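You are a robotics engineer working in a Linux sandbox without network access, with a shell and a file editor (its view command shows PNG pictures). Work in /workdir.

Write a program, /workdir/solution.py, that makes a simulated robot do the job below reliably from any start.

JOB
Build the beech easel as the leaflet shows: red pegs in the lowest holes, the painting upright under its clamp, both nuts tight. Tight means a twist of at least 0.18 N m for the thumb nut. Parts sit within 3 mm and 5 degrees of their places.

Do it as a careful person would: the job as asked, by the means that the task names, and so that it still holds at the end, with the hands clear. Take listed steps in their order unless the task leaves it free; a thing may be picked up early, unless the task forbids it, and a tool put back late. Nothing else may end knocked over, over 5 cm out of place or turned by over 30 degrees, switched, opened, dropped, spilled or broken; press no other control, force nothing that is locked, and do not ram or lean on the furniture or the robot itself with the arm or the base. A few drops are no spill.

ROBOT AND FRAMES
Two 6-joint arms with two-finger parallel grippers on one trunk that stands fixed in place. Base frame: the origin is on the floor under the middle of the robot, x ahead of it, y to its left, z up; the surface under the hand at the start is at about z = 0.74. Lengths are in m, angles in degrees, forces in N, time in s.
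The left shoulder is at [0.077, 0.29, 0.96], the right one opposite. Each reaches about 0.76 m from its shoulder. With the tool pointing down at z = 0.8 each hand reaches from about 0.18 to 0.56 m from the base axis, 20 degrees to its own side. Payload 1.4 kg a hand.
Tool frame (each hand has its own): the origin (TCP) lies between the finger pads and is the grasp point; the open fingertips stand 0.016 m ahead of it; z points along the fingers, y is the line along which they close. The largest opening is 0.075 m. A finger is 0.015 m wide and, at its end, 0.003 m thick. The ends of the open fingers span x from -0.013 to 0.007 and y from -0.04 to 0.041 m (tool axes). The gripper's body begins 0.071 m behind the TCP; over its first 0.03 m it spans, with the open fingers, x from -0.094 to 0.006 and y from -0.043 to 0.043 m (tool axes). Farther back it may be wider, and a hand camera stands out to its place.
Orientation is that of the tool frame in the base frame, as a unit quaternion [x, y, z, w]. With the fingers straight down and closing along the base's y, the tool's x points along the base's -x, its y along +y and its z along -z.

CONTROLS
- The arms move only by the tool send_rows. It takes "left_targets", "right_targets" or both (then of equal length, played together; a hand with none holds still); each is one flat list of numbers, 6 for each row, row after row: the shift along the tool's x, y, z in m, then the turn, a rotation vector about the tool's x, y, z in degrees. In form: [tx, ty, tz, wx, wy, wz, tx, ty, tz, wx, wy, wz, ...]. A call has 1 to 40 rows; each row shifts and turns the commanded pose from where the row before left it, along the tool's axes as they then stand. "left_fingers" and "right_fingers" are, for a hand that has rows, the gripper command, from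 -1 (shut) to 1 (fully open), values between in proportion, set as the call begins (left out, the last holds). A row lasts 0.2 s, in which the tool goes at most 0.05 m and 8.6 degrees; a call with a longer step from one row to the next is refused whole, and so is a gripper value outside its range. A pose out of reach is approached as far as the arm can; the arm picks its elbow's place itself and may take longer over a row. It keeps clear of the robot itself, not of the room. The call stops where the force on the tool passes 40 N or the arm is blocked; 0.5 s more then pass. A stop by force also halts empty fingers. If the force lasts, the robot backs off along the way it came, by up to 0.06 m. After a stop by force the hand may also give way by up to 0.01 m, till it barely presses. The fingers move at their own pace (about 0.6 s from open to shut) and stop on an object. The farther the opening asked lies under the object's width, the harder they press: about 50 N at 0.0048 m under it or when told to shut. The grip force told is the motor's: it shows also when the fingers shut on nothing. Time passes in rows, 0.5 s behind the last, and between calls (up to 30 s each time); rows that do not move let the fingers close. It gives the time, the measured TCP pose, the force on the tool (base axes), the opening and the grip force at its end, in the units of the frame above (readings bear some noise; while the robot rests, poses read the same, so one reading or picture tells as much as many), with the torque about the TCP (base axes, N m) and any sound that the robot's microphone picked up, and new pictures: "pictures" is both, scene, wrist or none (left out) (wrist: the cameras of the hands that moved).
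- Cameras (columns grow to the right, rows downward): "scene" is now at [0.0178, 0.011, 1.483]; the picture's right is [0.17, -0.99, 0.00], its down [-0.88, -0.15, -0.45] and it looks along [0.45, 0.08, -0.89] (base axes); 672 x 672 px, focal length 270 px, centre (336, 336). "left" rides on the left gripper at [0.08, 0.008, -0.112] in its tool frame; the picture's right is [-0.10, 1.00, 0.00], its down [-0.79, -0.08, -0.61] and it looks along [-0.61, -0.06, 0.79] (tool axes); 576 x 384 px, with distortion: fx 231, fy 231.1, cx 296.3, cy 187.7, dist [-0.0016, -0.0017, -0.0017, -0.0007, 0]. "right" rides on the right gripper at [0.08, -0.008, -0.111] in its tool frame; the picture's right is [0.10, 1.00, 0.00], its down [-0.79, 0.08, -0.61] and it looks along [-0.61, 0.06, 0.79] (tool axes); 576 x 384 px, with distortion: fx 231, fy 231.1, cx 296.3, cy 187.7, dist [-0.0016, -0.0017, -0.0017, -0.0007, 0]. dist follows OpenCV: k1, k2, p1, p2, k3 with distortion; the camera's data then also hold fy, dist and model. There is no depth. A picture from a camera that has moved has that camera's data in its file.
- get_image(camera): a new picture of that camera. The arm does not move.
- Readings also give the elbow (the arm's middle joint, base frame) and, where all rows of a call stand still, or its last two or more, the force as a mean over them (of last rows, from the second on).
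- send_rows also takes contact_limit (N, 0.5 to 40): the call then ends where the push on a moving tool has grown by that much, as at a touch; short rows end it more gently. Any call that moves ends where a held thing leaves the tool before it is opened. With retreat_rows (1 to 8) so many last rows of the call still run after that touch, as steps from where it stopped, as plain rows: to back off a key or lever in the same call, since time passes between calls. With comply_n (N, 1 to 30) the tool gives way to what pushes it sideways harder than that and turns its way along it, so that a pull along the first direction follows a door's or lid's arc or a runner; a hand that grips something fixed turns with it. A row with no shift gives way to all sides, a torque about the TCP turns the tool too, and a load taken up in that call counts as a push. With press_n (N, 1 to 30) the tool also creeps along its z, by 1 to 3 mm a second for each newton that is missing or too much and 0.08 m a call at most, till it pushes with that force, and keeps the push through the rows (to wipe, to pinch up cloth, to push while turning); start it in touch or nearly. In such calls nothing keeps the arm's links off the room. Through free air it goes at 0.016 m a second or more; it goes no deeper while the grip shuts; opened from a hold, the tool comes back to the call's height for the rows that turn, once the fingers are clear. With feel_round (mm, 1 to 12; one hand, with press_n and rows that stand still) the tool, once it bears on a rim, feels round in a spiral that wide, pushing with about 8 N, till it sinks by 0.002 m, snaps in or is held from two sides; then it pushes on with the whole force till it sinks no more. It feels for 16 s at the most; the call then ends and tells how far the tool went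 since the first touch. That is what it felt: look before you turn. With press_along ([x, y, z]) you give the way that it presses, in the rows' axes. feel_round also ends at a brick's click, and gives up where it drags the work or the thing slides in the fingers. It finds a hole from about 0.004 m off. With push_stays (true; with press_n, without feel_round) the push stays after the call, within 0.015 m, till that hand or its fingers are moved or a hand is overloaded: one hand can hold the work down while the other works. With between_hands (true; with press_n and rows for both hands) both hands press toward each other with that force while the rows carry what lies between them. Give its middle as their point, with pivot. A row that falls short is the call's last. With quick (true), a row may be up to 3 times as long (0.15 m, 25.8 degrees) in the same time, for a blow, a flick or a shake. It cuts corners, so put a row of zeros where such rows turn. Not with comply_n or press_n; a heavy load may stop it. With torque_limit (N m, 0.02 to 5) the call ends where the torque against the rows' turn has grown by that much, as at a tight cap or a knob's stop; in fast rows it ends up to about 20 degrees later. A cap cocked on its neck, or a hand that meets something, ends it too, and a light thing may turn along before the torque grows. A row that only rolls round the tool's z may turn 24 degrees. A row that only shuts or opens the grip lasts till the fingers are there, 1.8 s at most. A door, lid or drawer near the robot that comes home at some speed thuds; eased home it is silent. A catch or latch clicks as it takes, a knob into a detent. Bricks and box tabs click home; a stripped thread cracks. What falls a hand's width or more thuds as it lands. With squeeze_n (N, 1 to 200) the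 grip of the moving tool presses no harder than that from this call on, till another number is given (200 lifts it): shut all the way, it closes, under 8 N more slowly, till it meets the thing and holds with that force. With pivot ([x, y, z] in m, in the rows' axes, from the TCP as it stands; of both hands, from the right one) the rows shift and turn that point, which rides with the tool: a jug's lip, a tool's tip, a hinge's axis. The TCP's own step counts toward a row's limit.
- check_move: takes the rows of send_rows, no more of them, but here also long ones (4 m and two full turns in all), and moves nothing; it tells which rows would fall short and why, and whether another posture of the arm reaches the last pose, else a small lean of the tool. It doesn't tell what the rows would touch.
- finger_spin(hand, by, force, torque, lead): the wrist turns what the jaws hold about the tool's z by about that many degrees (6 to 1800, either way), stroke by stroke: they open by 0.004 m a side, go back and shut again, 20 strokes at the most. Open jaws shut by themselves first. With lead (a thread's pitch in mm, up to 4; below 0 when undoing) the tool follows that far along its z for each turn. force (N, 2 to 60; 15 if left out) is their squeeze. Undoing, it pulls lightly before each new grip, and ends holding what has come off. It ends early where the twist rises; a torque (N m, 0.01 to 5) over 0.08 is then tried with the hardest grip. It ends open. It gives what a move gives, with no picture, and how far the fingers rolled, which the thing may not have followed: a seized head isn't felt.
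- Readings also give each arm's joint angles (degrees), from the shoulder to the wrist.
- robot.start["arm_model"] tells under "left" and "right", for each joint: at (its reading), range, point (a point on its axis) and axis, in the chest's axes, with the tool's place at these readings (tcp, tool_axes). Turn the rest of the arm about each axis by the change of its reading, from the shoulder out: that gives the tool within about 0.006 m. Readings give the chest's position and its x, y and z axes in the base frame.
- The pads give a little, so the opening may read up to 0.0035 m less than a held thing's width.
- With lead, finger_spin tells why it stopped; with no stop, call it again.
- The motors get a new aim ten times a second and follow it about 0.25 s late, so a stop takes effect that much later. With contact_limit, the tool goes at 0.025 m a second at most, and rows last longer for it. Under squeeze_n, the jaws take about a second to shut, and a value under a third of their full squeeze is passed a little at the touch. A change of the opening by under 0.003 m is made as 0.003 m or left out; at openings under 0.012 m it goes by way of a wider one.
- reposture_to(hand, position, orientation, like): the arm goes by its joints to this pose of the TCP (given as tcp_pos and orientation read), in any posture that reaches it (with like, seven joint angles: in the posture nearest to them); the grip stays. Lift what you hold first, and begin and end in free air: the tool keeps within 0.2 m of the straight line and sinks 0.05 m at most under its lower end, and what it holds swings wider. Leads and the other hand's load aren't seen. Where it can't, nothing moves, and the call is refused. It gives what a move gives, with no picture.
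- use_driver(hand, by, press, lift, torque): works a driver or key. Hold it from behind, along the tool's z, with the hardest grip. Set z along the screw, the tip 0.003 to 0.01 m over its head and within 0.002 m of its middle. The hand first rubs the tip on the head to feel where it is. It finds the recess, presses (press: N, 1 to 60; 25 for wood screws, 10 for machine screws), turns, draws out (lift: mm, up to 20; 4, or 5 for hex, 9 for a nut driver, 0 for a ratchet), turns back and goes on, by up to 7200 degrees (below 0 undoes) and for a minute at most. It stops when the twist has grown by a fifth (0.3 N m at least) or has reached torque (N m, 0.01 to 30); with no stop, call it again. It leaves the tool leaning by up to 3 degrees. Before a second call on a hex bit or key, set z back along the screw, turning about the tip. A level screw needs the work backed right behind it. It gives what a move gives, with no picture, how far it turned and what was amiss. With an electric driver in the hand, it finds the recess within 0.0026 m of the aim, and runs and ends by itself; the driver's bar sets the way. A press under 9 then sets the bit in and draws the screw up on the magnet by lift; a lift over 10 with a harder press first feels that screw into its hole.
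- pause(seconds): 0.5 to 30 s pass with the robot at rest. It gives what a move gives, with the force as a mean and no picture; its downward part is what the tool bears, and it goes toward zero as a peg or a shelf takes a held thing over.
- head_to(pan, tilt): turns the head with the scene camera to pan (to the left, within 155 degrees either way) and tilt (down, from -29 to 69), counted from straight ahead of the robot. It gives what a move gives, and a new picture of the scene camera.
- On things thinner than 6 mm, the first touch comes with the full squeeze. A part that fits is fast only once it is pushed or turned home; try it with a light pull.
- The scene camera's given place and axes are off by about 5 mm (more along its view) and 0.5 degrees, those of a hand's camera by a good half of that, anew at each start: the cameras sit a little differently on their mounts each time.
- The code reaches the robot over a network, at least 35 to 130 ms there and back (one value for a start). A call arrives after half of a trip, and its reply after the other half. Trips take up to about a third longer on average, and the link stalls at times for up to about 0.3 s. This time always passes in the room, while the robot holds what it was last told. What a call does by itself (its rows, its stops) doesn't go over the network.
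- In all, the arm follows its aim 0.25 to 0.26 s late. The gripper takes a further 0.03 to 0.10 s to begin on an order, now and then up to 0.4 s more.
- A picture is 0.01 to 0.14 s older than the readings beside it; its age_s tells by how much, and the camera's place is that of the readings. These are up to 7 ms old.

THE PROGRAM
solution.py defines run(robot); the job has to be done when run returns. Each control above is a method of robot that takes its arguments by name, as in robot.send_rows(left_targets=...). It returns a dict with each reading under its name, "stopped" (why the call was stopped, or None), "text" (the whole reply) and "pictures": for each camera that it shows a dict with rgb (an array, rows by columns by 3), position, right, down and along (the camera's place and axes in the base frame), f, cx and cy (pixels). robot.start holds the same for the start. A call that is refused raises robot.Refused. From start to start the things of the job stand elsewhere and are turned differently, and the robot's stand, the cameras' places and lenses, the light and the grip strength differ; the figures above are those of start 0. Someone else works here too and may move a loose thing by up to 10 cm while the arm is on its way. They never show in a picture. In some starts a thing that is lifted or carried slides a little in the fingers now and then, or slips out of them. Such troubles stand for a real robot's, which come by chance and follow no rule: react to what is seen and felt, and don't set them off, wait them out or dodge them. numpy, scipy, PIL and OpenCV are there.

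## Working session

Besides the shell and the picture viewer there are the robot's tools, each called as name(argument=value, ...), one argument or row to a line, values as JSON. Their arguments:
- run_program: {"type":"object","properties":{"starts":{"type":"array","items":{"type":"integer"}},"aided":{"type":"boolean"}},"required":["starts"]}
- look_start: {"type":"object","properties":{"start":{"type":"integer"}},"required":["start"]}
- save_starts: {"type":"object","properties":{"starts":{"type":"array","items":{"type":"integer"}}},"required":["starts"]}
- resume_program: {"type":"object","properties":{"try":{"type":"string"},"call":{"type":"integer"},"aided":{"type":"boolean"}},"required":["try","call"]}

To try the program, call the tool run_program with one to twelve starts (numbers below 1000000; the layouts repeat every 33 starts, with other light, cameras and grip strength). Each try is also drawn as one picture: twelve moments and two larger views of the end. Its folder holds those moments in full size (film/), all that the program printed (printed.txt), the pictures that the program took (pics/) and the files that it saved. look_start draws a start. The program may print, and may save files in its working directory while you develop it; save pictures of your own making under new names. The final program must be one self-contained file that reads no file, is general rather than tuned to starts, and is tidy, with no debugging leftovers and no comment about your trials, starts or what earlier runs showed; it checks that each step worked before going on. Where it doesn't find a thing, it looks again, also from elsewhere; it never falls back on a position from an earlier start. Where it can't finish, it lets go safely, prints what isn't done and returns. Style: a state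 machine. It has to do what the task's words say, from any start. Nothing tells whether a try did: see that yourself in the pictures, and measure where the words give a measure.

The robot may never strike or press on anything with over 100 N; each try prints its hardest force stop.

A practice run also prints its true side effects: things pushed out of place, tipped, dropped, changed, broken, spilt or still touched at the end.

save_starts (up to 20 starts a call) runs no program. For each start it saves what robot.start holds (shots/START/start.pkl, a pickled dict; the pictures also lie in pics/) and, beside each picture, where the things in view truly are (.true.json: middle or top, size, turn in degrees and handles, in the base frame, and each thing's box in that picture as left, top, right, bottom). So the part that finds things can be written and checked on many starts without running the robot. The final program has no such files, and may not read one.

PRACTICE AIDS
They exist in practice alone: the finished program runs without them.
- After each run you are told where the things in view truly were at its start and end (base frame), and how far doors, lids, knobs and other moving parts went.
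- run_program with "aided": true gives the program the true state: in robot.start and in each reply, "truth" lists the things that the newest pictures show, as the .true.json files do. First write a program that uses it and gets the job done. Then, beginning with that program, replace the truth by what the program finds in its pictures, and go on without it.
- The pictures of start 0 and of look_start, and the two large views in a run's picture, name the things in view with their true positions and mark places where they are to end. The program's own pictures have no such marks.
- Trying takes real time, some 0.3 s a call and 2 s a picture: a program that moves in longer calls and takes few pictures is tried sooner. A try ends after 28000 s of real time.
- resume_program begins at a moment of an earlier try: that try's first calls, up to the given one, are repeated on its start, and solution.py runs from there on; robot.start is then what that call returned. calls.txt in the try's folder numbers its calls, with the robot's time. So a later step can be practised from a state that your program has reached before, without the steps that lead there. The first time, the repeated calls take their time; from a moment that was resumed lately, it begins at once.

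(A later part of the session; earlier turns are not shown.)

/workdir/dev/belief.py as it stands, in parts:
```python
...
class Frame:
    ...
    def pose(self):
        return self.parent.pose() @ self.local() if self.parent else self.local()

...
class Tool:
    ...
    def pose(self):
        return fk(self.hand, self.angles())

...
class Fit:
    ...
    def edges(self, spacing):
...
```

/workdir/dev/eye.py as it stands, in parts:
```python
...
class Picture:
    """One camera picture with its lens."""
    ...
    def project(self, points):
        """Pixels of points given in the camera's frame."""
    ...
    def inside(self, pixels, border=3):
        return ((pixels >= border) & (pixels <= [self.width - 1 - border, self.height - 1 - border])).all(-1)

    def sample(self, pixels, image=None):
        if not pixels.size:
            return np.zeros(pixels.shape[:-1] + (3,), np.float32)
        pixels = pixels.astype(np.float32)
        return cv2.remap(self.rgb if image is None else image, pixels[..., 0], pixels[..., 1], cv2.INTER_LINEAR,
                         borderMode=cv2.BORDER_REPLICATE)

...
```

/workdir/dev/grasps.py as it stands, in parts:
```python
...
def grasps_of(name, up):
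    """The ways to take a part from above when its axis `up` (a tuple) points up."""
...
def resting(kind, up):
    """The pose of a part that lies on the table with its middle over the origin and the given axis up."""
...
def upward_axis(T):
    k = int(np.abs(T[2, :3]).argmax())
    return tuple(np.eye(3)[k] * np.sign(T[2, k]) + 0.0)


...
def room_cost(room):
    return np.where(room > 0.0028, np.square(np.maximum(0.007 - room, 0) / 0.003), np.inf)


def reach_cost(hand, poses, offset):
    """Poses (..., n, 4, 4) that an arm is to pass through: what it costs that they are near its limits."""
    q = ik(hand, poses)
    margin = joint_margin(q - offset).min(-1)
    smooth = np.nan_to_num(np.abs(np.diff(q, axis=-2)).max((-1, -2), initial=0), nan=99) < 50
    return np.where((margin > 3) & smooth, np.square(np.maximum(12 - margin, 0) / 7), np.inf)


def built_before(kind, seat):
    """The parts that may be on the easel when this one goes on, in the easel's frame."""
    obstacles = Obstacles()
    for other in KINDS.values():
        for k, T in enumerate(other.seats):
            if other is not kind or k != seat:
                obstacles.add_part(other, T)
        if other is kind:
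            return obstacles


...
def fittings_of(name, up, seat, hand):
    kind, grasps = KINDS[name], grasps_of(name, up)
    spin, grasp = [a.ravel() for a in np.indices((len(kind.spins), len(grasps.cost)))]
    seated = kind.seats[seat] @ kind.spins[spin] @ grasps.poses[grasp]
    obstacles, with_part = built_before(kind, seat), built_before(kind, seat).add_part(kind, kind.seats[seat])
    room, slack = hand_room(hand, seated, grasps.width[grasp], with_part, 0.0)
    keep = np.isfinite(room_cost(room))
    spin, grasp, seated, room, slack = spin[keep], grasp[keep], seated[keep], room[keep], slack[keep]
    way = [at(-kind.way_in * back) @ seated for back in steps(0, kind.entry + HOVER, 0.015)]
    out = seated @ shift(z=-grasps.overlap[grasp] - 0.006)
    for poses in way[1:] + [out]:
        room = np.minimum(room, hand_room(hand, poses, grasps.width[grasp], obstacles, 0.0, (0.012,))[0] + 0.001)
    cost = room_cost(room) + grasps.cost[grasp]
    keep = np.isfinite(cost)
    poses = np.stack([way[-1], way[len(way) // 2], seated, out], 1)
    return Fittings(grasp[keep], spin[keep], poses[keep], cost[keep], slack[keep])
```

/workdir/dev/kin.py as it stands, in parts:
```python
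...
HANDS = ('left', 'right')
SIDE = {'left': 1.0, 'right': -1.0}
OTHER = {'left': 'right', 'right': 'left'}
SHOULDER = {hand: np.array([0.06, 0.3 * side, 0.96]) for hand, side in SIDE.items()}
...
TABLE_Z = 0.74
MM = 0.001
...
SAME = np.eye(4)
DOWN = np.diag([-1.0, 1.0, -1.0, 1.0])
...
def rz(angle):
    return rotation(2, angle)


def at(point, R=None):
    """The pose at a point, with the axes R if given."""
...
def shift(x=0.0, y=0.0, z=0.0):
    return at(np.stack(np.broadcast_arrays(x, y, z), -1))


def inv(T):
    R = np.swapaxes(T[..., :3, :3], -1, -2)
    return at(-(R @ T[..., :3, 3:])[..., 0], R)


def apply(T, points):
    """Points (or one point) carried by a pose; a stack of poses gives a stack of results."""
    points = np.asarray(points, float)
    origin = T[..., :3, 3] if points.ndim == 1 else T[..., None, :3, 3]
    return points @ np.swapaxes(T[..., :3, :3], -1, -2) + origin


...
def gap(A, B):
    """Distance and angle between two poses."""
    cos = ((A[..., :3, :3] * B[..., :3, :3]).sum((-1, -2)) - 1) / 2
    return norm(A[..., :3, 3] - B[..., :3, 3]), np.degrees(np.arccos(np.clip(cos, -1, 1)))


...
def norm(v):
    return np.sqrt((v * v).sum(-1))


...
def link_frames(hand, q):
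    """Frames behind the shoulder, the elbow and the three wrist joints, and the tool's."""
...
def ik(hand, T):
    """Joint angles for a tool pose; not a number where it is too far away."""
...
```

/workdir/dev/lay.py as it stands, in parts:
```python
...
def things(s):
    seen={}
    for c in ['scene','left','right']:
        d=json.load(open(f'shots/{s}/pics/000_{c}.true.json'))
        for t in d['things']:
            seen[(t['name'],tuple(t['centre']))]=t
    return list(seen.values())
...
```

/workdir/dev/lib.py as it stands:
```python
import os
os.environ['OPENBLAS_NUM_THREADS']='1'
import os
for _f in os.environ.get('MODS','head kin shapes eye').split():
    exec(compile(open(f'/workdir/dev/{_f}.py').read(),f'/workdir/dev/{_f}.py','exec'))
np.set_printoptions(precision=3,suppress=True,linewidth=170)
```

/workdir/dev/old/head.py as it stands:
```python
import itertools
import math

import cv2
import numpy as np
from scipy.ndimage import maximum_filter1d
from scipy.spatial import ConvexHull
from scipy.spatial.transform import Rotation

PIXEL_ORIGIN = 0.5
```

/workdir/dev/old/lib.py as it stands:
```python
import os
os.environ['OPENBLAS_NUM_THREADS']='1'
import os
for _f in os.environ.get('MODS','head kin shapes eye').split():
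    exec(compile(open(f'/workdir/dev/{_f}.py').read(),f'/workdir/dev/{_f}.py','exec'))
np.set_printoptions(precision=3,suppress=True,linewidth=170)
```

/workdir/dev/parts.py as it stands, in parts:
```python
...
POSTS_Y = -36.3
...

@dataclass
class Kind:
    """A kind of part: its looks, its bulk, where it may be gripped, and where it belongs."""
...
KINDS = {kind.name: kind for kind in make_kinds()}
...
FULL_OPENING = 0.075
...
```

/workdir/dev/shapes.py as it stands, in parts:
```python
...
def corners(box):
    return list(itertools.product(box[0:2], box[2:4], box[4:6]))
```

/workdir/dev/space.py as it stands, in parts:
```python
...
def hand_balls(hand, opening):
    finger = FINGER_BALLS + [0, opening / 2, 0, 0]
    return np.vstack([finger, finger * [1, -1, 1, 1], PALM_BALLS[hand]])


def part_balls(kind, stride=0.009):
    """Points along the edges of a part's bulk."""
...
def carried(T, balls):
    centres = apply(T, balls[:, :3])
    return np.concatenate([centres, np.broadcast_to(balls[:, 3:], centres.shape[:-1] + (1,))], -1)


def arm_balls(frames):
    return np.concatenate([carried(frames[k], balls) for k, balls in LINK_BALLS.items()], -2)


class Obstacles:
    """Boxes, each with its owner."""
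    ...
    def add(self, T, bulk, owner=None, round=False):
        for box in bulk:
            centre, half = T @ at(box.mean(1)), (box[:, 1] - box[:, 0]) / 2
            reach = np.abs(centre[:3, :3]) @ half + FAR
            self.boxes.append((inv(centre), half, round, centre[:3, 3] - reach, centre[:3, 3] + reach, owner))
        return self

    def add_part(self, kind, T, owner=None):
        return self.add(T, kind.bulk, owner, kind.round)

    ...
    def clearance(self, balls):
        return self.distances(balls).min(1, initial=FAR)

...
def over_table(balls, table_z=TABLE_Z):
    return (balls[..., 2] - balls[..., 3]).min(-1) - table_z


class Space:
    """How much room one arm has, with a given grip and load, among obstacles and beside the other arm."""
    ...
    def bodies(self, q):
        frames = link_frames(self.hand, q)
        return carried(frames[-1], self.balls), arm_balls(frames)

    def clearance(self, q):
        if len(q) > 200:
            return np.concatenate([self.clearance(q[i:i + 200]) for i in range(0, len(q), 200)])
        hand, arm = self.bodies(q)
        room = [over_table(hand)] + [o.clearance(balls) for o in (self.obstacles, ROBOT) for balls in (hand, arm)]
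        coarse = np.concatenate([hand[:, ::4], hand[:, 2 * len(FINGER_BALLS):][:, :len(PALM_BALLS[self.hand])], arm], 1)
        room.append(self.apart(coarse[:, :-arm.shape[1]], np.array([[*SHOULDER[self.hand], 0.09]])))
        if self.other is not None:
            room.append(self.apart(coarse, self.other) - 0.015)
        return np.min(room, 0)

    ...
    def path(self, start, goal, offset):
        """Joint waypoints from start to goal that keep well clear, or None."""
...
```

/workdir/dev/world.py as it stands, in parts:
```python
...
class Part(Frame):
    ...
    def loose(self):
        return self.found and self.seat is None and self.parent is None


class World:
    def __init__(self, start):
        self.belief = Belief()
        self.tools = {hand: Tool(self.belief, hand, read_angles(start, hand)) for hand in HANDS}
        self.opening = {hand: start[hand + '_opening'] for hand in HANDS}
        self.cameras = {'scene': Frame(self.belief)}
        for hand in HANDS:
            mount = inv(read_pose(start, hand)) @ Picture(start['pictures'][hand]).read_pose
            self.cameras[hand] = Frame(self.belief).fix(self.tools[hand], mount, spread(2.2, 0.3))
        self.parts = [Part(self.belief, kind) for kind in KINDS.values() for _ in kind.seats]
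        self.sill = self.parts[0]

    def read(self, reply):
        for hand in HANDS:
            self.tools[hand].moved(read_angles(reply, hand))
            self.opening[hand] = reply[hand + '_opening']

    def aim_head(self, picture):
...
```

```bash
cd /workdir/dev
cat > planner.py <<'EOF'

# ---------------------------------------------------------------- what to move next, and how

@dataclass
class Move:
    """One part taken by one hand and put in a seat (target in the easel's frame) or on the table."""
    part: Part
    hand: str
    grasp: Grasps
    slack: tuple
    target: np.ndarray
    seat: int = None


def parked(hand):
    side = SIDE[hand]
    return ik(hand, at(SHOULDER[hand] * [1, 1, 0]) @ rz(70 * side) @ shift(0.24, 0, 1.0) @ DOWN)


def whole_arm(hand, q):
    frames = link_frames(hand, q)
    return np.vstack([carried(frames[-1], hand_balls(hand, FULL_OPENING)[::5]), arm_balls(frames)])


def best_few(cost, count, within=3.0):
    """Some of the cheap options, the cheapest first."""
    order = np.argsort(cost)[:(cost < cost.min(initial=1e6) + within).sum()]
    return order[np.unique((np.linspace(0, 1, count) ** 2 * (len(order) - 1)).astype(int))] if len(order) else order


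class Planner:
    FOOTPRINT = np.array([[[-100, 100], [-14, 14], [0, 60]], [[-85, 85], [-123, 30], [0, 60]],
                          [[-26, 26], [-169, -123], [0, 60]]]) * MM
    ELBOW_ROOM = 0.03
    LIFT = 0.035

    def __init__(self, world):
        self.world, self.site, self.failed = world, None, []

    def easel(self):
        return self.site if self.world.sill.seat is None else self.world.sill.pose()

    def offset(self, hand):
        return self.world.tools[hand].offset()

    def obstacles(self, without=()):
        obstacles = Obstacles()
        obstacles.boxes += self.world.furniture.boxes
        for part in self.world.parts:
            if part.found and part not in without and not isinstance(part.parent, Tool):
                obstacles.add_part(part.kind, part.pose(), part)
        return obstacles

    def room(self, hand, poses, width, obstacles):
        """The cost of the room that arm and hand have along some ways (n, k, 4, 4), and the best opening."""
        q = ik(hand, poses)
        other = whole_arm(OTHER[hand], parked(OTHER[hand]))
        room, slacks = np.full((2, len(poses)), -1.0), np.array([0.016, 0.009])
        for w, k in itertools.product(np.unique(width), range(2)):
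            which = (width == w) & (room[0] < 0.007)
            if which.any():
                space = Space(hand, min(w + slacks[k], FULL_OPENING), obstacles, other=other)
                room[k, which] = space.clearance(q[which].reshape(-1, 6), 2.0).reshape(which.sum(), -1).min(1)
        return room_cost(room.max(0)), slacks[room.argmax(0)]

    def ways(self, T, grasps):
        """The tool's poses on the way to a part on the table, at it, and lifted."""
        grip = T @ grasps.poses
        return np.stack([grip @ shift(z=-grasps.overlap - 0.012), grip, shift(z=self.LIFT) @ grip], -3)

    def picks(self, part, hand, obstacles):
        """For each grasp of a loose part: its cost, the opening, and the part's pose as it is taken."""
        kind, T = part.kind, part.pose()
        grasps = grasps_of(kind.name, upward_axis(T))
        poses = T @ (kind.spins if kind.round else SAME[None])
        ways = self.ways(poses[:, None], grasps)
        cost, slack = reach_cost(hand, ways, self.offset(hand)), np.zeros(ways.shape[:2])
        which = np.isfinite(cost)
        if which.any():
            room, slack[which] = self.room(hand, ways[which][:, :2], grasps.width[np.nonzero(which)[1]], obstacles)
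            cost[which] += room
        for failed_hand, tool in self.failed:
            distance, angle = gap(ways[:, :, 1], tool)
            cost += 2.0 * ((failed_hand == hand) & (distance < 0.015) & (angle < 12))
        spin, every = cost.argmin(0), np.arange(len(grasps.cost))
        return cost[spin, every], slack[spin, every], poses[spin]

    def fits(self, kind, up, seat, hand, obstacles):
        """The fittings that an arm can do where the easel is, with their costs."""
        fittings = fittings_of(kind.name, up, seat, hand)
        ways = self.easel() @ fittings.poses
        cost = fittings.cost + reach_cost(hand, ways, self.offset(hand))
        which = np.argsort(cost)[:min(np.isfinite(cost).sum(), 300)]
        room = np.full(len(cost), np.inf)
        if len(which):
            room[which] = self.room(hand, ways[which], grasps_of(kind.name, up).width[fittings.grasp[which]], obstacles)[0]
        return fittings, cost + room

    def choose_site(self):
        """Where the easel is best built: every seat within reach, few loose parts in the way."""
        x, y, yaw = [a.ravel() for a in np.meshgrid(np.arange(0.25, 0.53, 0.015), np.arange(-0.42, 0.43, 0.02),
                                                    np.arange(0, 360, 10.0))]
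        sites = shift(x, y, TABLE_Z) @ rz(yaw) @ shift(y=-POSTS_Y * MM)
        outline = apply(sites, np.vstack([corners(box.ravel()) for box in self.FOOTPRINT]))
        sites = sites[self.world.table_room(outline).min(1) > 0.02]
        cost = np.min([[norm(apply(sites, seat[:3, 3])[:, :2] - SHOULDER[hand][:2]) for seat in KINDS['nut'].seats]
                       for hand in HANDS], 0).max(0)
        cost = np.square(np.maximum(cost - 0.33, 0) / 0.02)
        for name in ('ledge', 'peg', 'painting', 'upright', 'clamp', 'cup', 'head rail', 'dipper rail', 'foot'):
            kind = KINDS[name]
            keep = np.argsort(cost)[:min(np.isfinite(cost).sum(), 2500)]
            sites, cost = sites[keep], cost[keep]
            for seat in range(len(kind.seats)):
                by_hand = []
                for hand in HANDS:
                    fittings = fittings_of(name, upward_axis(kind.rest), seat, hand)
                    some = best_few(fittings.cost, 30, 4.0)
                    by_hand.append((reach_cost(hand, sites[:, None, None] @ fittings.poses[some], self.offset(hand))
                                    + fittings.cost[some]).min(1))
                cost = cost + np.min(by_hand, 0)
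        area = Obstacles().add(SAME, self.FOOTPRINT)
        for part in self.world.parts[1:]:
            balls = carried(inv(sites) @ part.pose(), part_balls(part.kind, 0.03))
            cost = cost + 0.7 * (area.clearance(balls) < self.ELBOW_ROOM)
        for k in np.argsort(cost)[:min(np.isfinite(cost).sum(), 150)]:
            self.site = sites[k]
            if all(self.within_reach(KINDS[name]) for name in ('peg', 'ledge', 'upright', 'painting', 'cup', 'dipper rail', 'foot')):
                return True
        return False

    def within_reach(self, kind):
        for seat in range(len(kind.seats)):
            obstacles = Obstacles()
            obstacles.boxes += self.world.furniture.boxes
            for other, T in seats_before(kind, seat):
                obstacles.add_part(other, self.site @ T)
            if not any((self.fits(kind, upward_axis(kind.rest), seat, hand, obstacles)[1] < 12).any() for hand in HANDS):
                return False
        return True

    def intruders(self):
        """Loose parts that lie where the easel is to stand."""
        area = Obstacles().add(self.easel(), self.FOOTPRINT)
        return [part for part in self.world.parts[1:] if part.loose()
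                and area.clearance(carried(part.pose()[None], part_balls(part.kind)))[0] < self.ELBOW_ROOM - 0.01]

    def free_places(self, part):
        """Poses on the table where a part could be laid, and how crowded each is."""
        kind, up = part.kind, upward_axis(part.pose())
        x, y, yaw = [a.ravel() for a in np.meshgrid(np.arange(0.22, 0.6, 0.025), np.arange(-0.58, 0.59, 0.025),
                                                    np.arange(0, 360, 20.0) if not kind.round else [0])]
        places = shift(x, y) @ rz(yaw) @ resting(kind, up)
        places = places[self.world.table_room(apply(places, corners(np.c_[kind.shape.lo, kind.shape.hi].ravel()))).min(1) > 0.015]
        balls = carried(places, part_balls(kind, 0.025))
        site = Obstacles().add(self.easel(), self.FOOTPRINT).clearance(balls)
        room = np.minimum(self.obstacles([part]).clearance(balls), site - self.ELBOW_ROOM + 0.012)
        keep = room > 0.016
        return places[keep], np.square(np.maximum(0.038 - room[keep], 0) / 0.016)

    def next_move(self, kind):
        """The next move toward filling a seat of this kind, or None."""
        for part in self.intruders():
            move = self.aside(part)
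            if move:
                return move
        parts = [part for part in self.world.parts if part.kind is kind and part.loose()]
        moves = [self.direct(part) for part in parts]
        if any(moves):
            return min((m for m in moves if m), key=lambda m: m[0])[1]
        return next(filter(None, map(self.aside, parts)), None)

    def open_seats(self, kind):
        taken = [part.seat for part in self.world.parts if part.kind is kind]
        return [seat for seat in range(len(kind.seats)) if seat not in taken]

    def direct(self, part):
        """The cheapest way of a part straight into a seat, as (cost, move), or None."""
        kind, up, best = part.kind, upward_axis(part.pose()), None
        grasps = grasps_of(kind.name, up)
        for hand in HANDS:
            pick, slack, poses = self.picks(part, hand, self.obstacles())
            for seat in self.open_seats(kind) if np.isfinite(pick).any() else ():
                fittings, cost = self.fits(kind, up, seat, hand, self.obstacles([part]))
                total = cost + pick[fittings.grasp]
                if total.min(initial=np.inf) < (best[0] if best else fittings.cost.min(initial=0) + 9):
                    k = total.argmin()
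                    g = fittings.grasp[k]
                    grasp = grasps[g]
                    spin = inv(part.pose()) @ poses[g]
                    grasp.poses = spin @ grasp.poses
                    target = kind.seats[seat] @ kind.spins[fittings.spin[k]] @ inv(spin)
                    best = total[k], Move(part, hand, grasp, (slack[g], fittings.slack[k]), target, seat)
        return best

    def onward(self, part, places):
        """For places on the table: the cost of taking the part from there to a seat, by reach alone."""
        kind, up = part.kind, upward_axis(part.pose())
        grasps, options = grasps_of(kind.name, up), []
        for hand, seat in itertools.product(HANDS, self.open_seats(kind)[:1]):
            fittings, cost = self.fits(kind, up, seat, hand, Obstacles())
            by_grasp = np.full(len(grasps.cost), np.inf)
            np.minimum.at(by_grasp, fittings.grasp, cost)
            some = best_few(by_grasp, 12)
            spins = kind.spins[::3] if kind.round else SAME[None]
            ways = self.ways((places[:, None] @ spins)[:, :, None], grasps[some]).reshape(len(places), -1, 3, 4, 4)
            cost = reach_cost(hand, ways, self.offset(hand)) + np.tile(by_grasp[some], len(spins))
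            options.append((hand, ways, np.tile(grasps.width[some], len(spins)), cost))
        return options

    def aside(self, part):
        """A move to a free place on the table, if possible one from which the part can be built in."""
        kind, T = part.kind, part.pose()
        grasps, (places, crowding) = grasps_of(kind.name, upward_axis(T)), self.free_places(part)
        obstacles, others, lay = self.obstacles(), self.obstacles([part]), []
        for hand in HANDS:
            pick, slack, poses = self.picks(part, hand, obstacles)
            some = best_few(pick + grasps.cost, 14)
            if len(some) and len(places):
                chosen = grasps[some]
                spins = inv(T) @ poses[some]
                chosen.poses = spins @ chosen.poses
                cost = reach_cost(hand, self.ways(places[:, None], chosen), self.offset(hand)) + pick[some] + chosen.cost
                lay.append((hand, chosen, slack[some], cost))
        if not lay:
            return None
        there = np.min([cost.min(1) for *_, cost in lay], 0) + crowding + 2 * norm(places[:, :3, 3] - T[:3, 3])
        keep = np.nonzero(np.isfinite(there))[0]
        if not len(keep):
            return None
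        onward = self.onward(part, places[keep])
        middle = 20 + 30 * norm(places[keep][:, :2, 3] - [0.38, self.easel()[1, 3] / 2])
        further = np.min([cost.min(1, initial=np.inf) for *_, cost in onward] + [middle], 0)
        best = None
        for n, i in enumerate(np.argsort(there[keep] + further)[:400]):
            if best and (n > 40 or best[0] < there[keep[i]] + further[i] + 0.3):
                break
            then = middle[i]
            for hand, ways, width, cost in onward:
                which = np.isfinite(cost[i])
                if which.any():
                    then = min(then, (cost[i, which] + self.room(hand, ways[i, which], width[which], others)[0]).min())
            for hand, chosen, slack, cost in lay:
                which = np.nonzero(np.isfinite(cost[keep[i]]))[0]
                if len(which):
                    room, release = self.room(hand, self.ways(places[keep[i]], chosen[which]), chosen.width[which], others)
                    total = cost[keep[i], which] + room + then + there[keep[i]] - min(c[keep[i]].min() for *_, c in lay)
                    k = total.argmin()
                    if total[k] < (best[0] if best else np.inf):
                        best = total[k], Move(part, hand, chosen[which[k]], (slack[which[k]], release[k]), places[keep[i]])
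        return best and best[1]

EOF
python3 - <<'EOF'
s=open('grasps.py').read()
a=s.index("def built_before"); b=s.index("@dataclass\nclass Fittings")
s=s[:a]+'''def seats_before(kind, seat):
    """The parts that may be on the easel when this one goes on, with their seats."""
    kinds = list(KINDS.values())
    return [(other, T) for other in kinds[:kinds.index(kind) + 1] for k, T in enumerate(other.seats)
            if other is not kind or k != seat]


'''+s[b:]
s=s.replace("""    obstacles, with_part = built_before(kind, seat), built_before(kind, seat).add_part(kind, kind.seats[seat])
""","""    obstacles, with_part = Obstacles(), Obstacles().add_part(kind, kind.seats[seat])
    for other, T in seats_before(kind, seat):
        obstacles.add_part(other, T)
    with_part.boxes += obstacles.boxes
""")
open('grasps.py','w').write(s)
s=open('parts.py').read()
s=s.replace("@dataclass\nclass Kind","@dataclass(eq=False)\nclass Kind"); open('parts.py','w').write(s)
s=open('space.py').read()
s=s.replace("""    def clearance(self, q):
        if len(q) > 200:
            return np.concatenate([self.clearance(q[i:i + 200]) for i in range(0, len(q), 200)])
        hand, arm = self.bodies(q)
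        room = [over_table(hand)] +""","""    def clearance(self, q, table_weight=1.0):
        if len(q) > 200:
            return np.concatenate([self.clearance(q[i:i + 200], table_weight) for i in range(0, len(q), 200)])
        hand, arm = self.bodies(q)
        room = [over_table(hand) * table_weight] +""")
open('space.py','w').write(s)
s=open('world.py').read()
s=s.replace("""        self.sill = self.parts[0]
""","""        self.sill = self.parts[0]
        self.furniture, self.table = Obstacles(), np.zeros((2, 2))

    def table_room(self, points):
        \"\"\"How far points lie within the table's edges.\"\"\"
        return np.minimum(points[..., :2] - self.table[0], self.table[1] - points[..., :2]).min(-1)
""")
open('world.py','w').write(s)
EOF
cat > /tmp/t.py <<'EOF'
import sys; sys.path.insert(0,'/workdir/dev')
import os; os.environ['MODS']='head kin shapes parts eye'
from lib import *
import pickle,lay
os.chdir('/workdir')
out={}
for s in range(33):
    st=pickle.load(open(f'shots/{s}/start.pkl','rb')); pic=Picture(st['pictures']['scene'])
    X,Y=np.meshgrid(np.arange(0.05,1.2,0.005),np.arange(-0.9,0.9,0.005),indexing='ij')
    px=pic.project(apply(inv(pic.read_pose),np.stack([X,Y,X*0+0.74],-1).reshape(-1,3))).reshape(*X.shape,2)
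    rgb=pic.sample(px); m=(rgb[...,1]>1.2*rgb[...,0])&(rgb[...,2]>1.2*rgb[...,0])&pic.inside(px)
    m=cv2.morphologyEx(m.astype(np.uint8),cv2.MORPH_OPEN,np.ones((5,5)))>0
    c=m&(abs(Y)<0.45)
    x0=np.percentile(X[c],0.2); x1=np.percentile(X[c],99.9); c=m&(X>x0)&(X<x0+0.6)
    leaf=[t for t in lay.things(s) if t['name']=='leaflet']
    out[s]=(x0,x1,np.percentile(Y[c],0.5),np.percentile(Y[c],99.5))
    print(s,np.round(out[s],2),leaf and (leaf[0]['centre'][:2],leaf[0]['yaw']),end=' | ' if s%2==0 else '\n')
pickle.dump(out,open('dev/tables.pkl','wb'))
EOF
python3 /tmp/t.py
```

```text
0 [ 0.24  0.72 -0.59  0.62] [] | 1 [ 0.18  0.82 -0.89  0.67] ([0.691, -0.045], -82.0)
2 [ 0.34  1.04 -0.68  0.58] [] | 3 [ 0.19  0.86 -0.56  0.68] []
4 [ 0.23  0.92 -0.65  0.56] [] | 5 [ 0.19  0.89 -0.56  0.62] []
6 [ 0.23  0.91 -0.67  0.57] [] | 7 [ 0.23  0.91 -0.71  0.56] []
8 [ 0.19  0.77 -0.63  0.61] [] | 9 [ 0.19  0.89 -0.71  0.48] []
10 [ 0.24  0.93 -0.65  0.51] [] | 11 [ 0.17  0.65 -0.67  0.51] []
12 [ 0.18  0.88 -0.7   0.57] [] | 13 [ 0.25  0.95 -0.7   0.57] []
14 [ 0.23  0.92 -0.58  0.64] [] | 15 [ 0.19  0.86 -0.75  0.51] []
16 [ 0.19  0.75 -0.66  0.52] ([0.72, -0.043], -91.0) | 17 [ 0.29  0.97 -0.65  0.62] []
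18 [ 0.2   0.89 -0.7   0.51] [] | 19 [ 0.29  1.   -0.64  0.57] []
20 [ 0.19  0.88 -0.64  0.56] [] | 21 [ 0.23  0.91 -0.64  0.63] []
22 [ 0.2   0.84 -0.66  0.58] ([0.702, -0.051], -93.0) | 23 [ 0.28  0.98 -0.63  0.66] []
24 [ 0.24  0.92 -0.65  0.62] [] | 25 [ 0.29  0.99 -0.75  0.53] []
26 [ 0.28  0.98 -0.61  0.67] [] | 27 [ 0.24  0.93 -0.66  0.63] []
28 [ 0.24  0.78 -0.7   0.49] [] | 29 [ 0.24  0.96 -0.68  0.54] ([0.778, -0.125], -88.0)
30 [ 0.24  0.94 -0.78  0.51] [] | 31 [ 0.23  0.92 -0.66  0.6 ] ([0.727, -0.17], -90.0)
32 [ 0.23  0.79 -0.62  0.56] [] | 
```

```bash
cd /workdir; ls; ls dev dev/old; wc -l dev/*.py; cat dev/lib.py; cat dev/head.py dev/kin.py
```

```text
dev
lay.py
pics
runs
shots
solution.py
start0
truth_tab.py
dev:
belief.py
crop.py
dbg.py
dims.json
eye.py
grasps.py
head.py
kin.py
lay.py
lib.py
old
parts.py
planner.py
shapes.py
space.py
t_fit.py
t_fit2.py
t_site.py
tables.pkl
world.py

dev/old:
arm0.py
armfit.py
base0.py
base1.py
crop.py
eye.py
fit0.py
fit1.py
g0.py
g1.py
g2.py
head.py
kin.py
kin0.py
lib.py
parts0.py
rect.py
shapes.py
  181 dev/belief.py
   14 dev/crop.py
   22 dev/dbg.py
  146 dev/eye.py
  124 dev/grasps.py
   12 dev/head.py
  155 dev/kin.py
   32 dev/lay.py
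    6 dev/lib.py
  136 dev/parts.py
  251 dev/planner.py
  134 dev/shapes.py
  185 dev/space.py
   27 dev/t_fit.py
    8 dev/t_fit2.py
   16 dev/t_site.py
   74 dev/world.py
 1523 total
import os
os.environ['OPENBLAS_NUM_THREADS']='1'
import os
for _f in os.environ.get('MODS','head kin shapes eye').split():
    exec(compile(open(f'/workdir/dev/{_f}.py').read(),f'/workdir/dev/{_f}.py','exec'))
np.set_printoptions(precision=3,suppress=True,linewidth=170)
"""Builds the beech easel from the loose parts on the table."""
import functools
import itertools
import math
from dataclasses import dataclass

import cv2
import numpy as np
from scipy.ndimage import maximum_filter1d
from scipy.spatial import ConvexHull
from scipy.spatial.transform import Rotation


# ---------------------------------------------------------------- poses and kinematics
# Lengths are in metres and angles in degrees. A pose is a 4x4 matrix, or a stack of them.
# A twist is a shift (m) and a turn (rad).

HANDS = ('left', 'right')
SIDE = {'left': 1.0, 'right': -1.0}
OTHER = {'left': 'right', 'right': 'left'}
SHOULDER = {hand: np.array([0.06, 0.3 * side, 0.96]) for hand, side in SIDE.items()}
LIMITS = np.array([[-148, 173], [-88, 118], [24, 175], [-88, 88], [2, 178], [-118, 118]], float)
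UPPER_ARM, FOREARM, FOREARM_BEND = 0.264, math.hypot(0.06, 0.245), math.atan2(0.06, 0.245)
TABLE_Z = 0.74
MM = 0.001
UP = np.array([0.0, 0.0, 1.0])
SAME = np.eye(4)
DOWN = np.diag([-1.0, 1.0, -1.0, 1.0])


def rotation(axis, angle):
    angle = np.radians(angle)
    T = np.zeros(np.shape(angle) + (4, 4))
    i, j = (axis + 1) % 3, (axis + 2) % 3
    T[..., axis, axis] = T[..., 3, 3] = 1
    T[..., i, i] = T[..., j, j] = np.cos(angle)
    T[..., j, i] = np.sin(angle)
    T[..., i, j] = -T[..., j, i]
    return T


def rx(angle):
    return rotation(0, angle)


def ry(angle):
    return rotation(1, angle)


def rz(angle):
    return rotation(2, angle)


def at(point, R=None):
    """The pose at a point, with the axes R if given."""
    T = np.zeros(np.shape(point)[:-1] + (4, 4)) + SAME
    T[..., :3, 3] = point
    if R is not None:
        T[..., :3, :3] = R
    return T


def shift(x=0.0, y=0.0, z=0.0):
    return at(np.stack(np.broadcast_arrays(x, y, z), -1))


def inv(T):
    R = np.swapaxes(T[..., :3, :3], -1, -2)
    return at(-(R @ T[..., :3, 3:])[..., 0], R)


def apply(T, points):
    """Points (or one point) carried by a pose; a stack of poses gives a stack of results."""
    points = np.asarray(points, float)
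    origin = T[..., :3, 3] if points.ndim == 1 else T[..., None, :3, 3]
    return points @ np.swapaxes(T[..., :3, :3], -1, -2) + origin


def twisted(step):
    return at(step[:3], cv2.Rodrigues(np.array(step[3:], float))[0])


def twist(A, B):
    """The step from pose A to pose B in A's axes."""
    D = inv(A) @ B
    return np.concatenate([D[..., :3, 3], Rotation.from_matrix(D[..., :3, :3]).as_rotvec()], -1)


def gap(A, B):
    """Distance and angle between two poses."""
    cos = ((A[..., :3, :3] * B[..., :3, :3]).sum((-1, -2)) - 1) / 2
    return norm(A[..., :3, 3] - B[..., :3, 3]), np.degrees(np.arccos(np.clip(cos, -1, 1)))


def line(A, B, stride, swing=6.0):
    """Evenly spaced poses on the straight way from A to B, without A."""
    n = max(1, math.ceil(max(np.divide(gap(A, B), [stride, swing]))))
    step = twist(A, B)
    return np.array([A @ twisted(step * i / n) for i in range(1, n + 1)])


def about(point, T):
    """The motion T done about a point rather than about the origin."""
    return at(point) @ T @ at(np.negative(point))


def norm(v):
    return np.sqrt((v * v).sum(-1))


def unit(v):
    return v / (norm(v)[..., None] + 1e-12)


def heading(v):
    return np.degrees(np.arctan2(v[..., 1], v[..., 0]))


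def link_frames(hand, q):
    """Frames behind the shoulder, the elbow and the three wrist joints, and the tool's."""
    s = SIDE[hand]
    T = at(SHOULDER[hand]) @ rz(-s * q[..., 0])
    frames = []
    for offset, joint in (((0.02, 0, 0), ry(q[..., 1])), ((0, 0, 0.264), ry(q[..., 2])),
                          ((-0.06, 0, 0.245), ry(q[..., 3])), ((0, 0, 0.074), rx(-s * q[..., 4])),
                          ((0, 0, 0), ry(q[..., 5])), ((0.044, -0.1663 * s, 0), rx(90 * s))):
        joint[..., :3, 3] = offset
        T = T @ joint
        frames.append(T)
    return frames


def fk(hand, q):
    return link_frames(hand, q)[-1]


def ik(hand, T):
    """Joint angles for a tool pose; not a number where it is too far away."""
    s = SIDE[hand]
    wrist = T[..., :3, 3] - 0.044 * T[..., :3, 0] - 0.1663 * T[..., :3, 2] - SHOULDER[hand]
    azimuth = heading(wrist)
    M = rz(-azimuth) @ T @ rx(-90 * s)
    pitch = np.arctan2(-s * M[..., 0, 1], -s * M[..., 2, 1]) % (2 * math.pi)
    r, z = norm(wrist[..., :2]) - 0.02 - 0.074 * np.sin(pitch), wrist[..., 2] - 0.074 * np.cos(pitch)
    cos = (r * r + z * z - UPPER_ARM ** 2 - FOREARM ** 2) / (2 * UPPER_ARM * FOREARM)
    bend = np.arccos(np.where(np.abs(cos) <= 1, cos, np.nan))
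    shoulder = np.arctan2(r, z) - np.arctan2(FOREARM * np.sin(bend), UPPER_ARM + FOREARM * np.cos(bend))
    elbow = bend + FOREARM_BEND
    return np.degrees(np.stack([-s * np.radians(azimuth), shoulder, elbow, pitch - shoulder - elbow,
                                np.arccos(np.clip(M[..., 1, 1], -1, 1)),
                                np.arctan2(-s * M[..., 1, 0], s * M[..., 1, 2])], -1))


def joint_twists(hand, q):
    """What one radian of each joint does to the tool, as twists about the base's origin (6x6)."""
    s = SIDE[hand]
    F = link_frames(hand, q)
    axes = np.array([-s * UP, F[0][:3, 1], F[0][:3, 1], F[0][:3, 1], -s * F[2][:3, 0], F[4][:3, 1]])
    points = np.array([SHOULDER[hand]] + [F[i][:3, 3] for i in (0, 1, 2, 3, 3)])
    return np.vstack([np.cross(points, axes).T, axes.T])


def joint_margin(q):
    """How far the joints are from their stops, from a stretched elbow and from a folded wrist."""
    low, high = LIMITS[:, 0] + [60, 0, 6, 0, 12, 0], LIMITS[:, 1] - [60, 0, 0, 0, 12, 0]
    return np.nan_to_num(np.minimum(q - low, high - q).min(-1), nan=-99.0)
```

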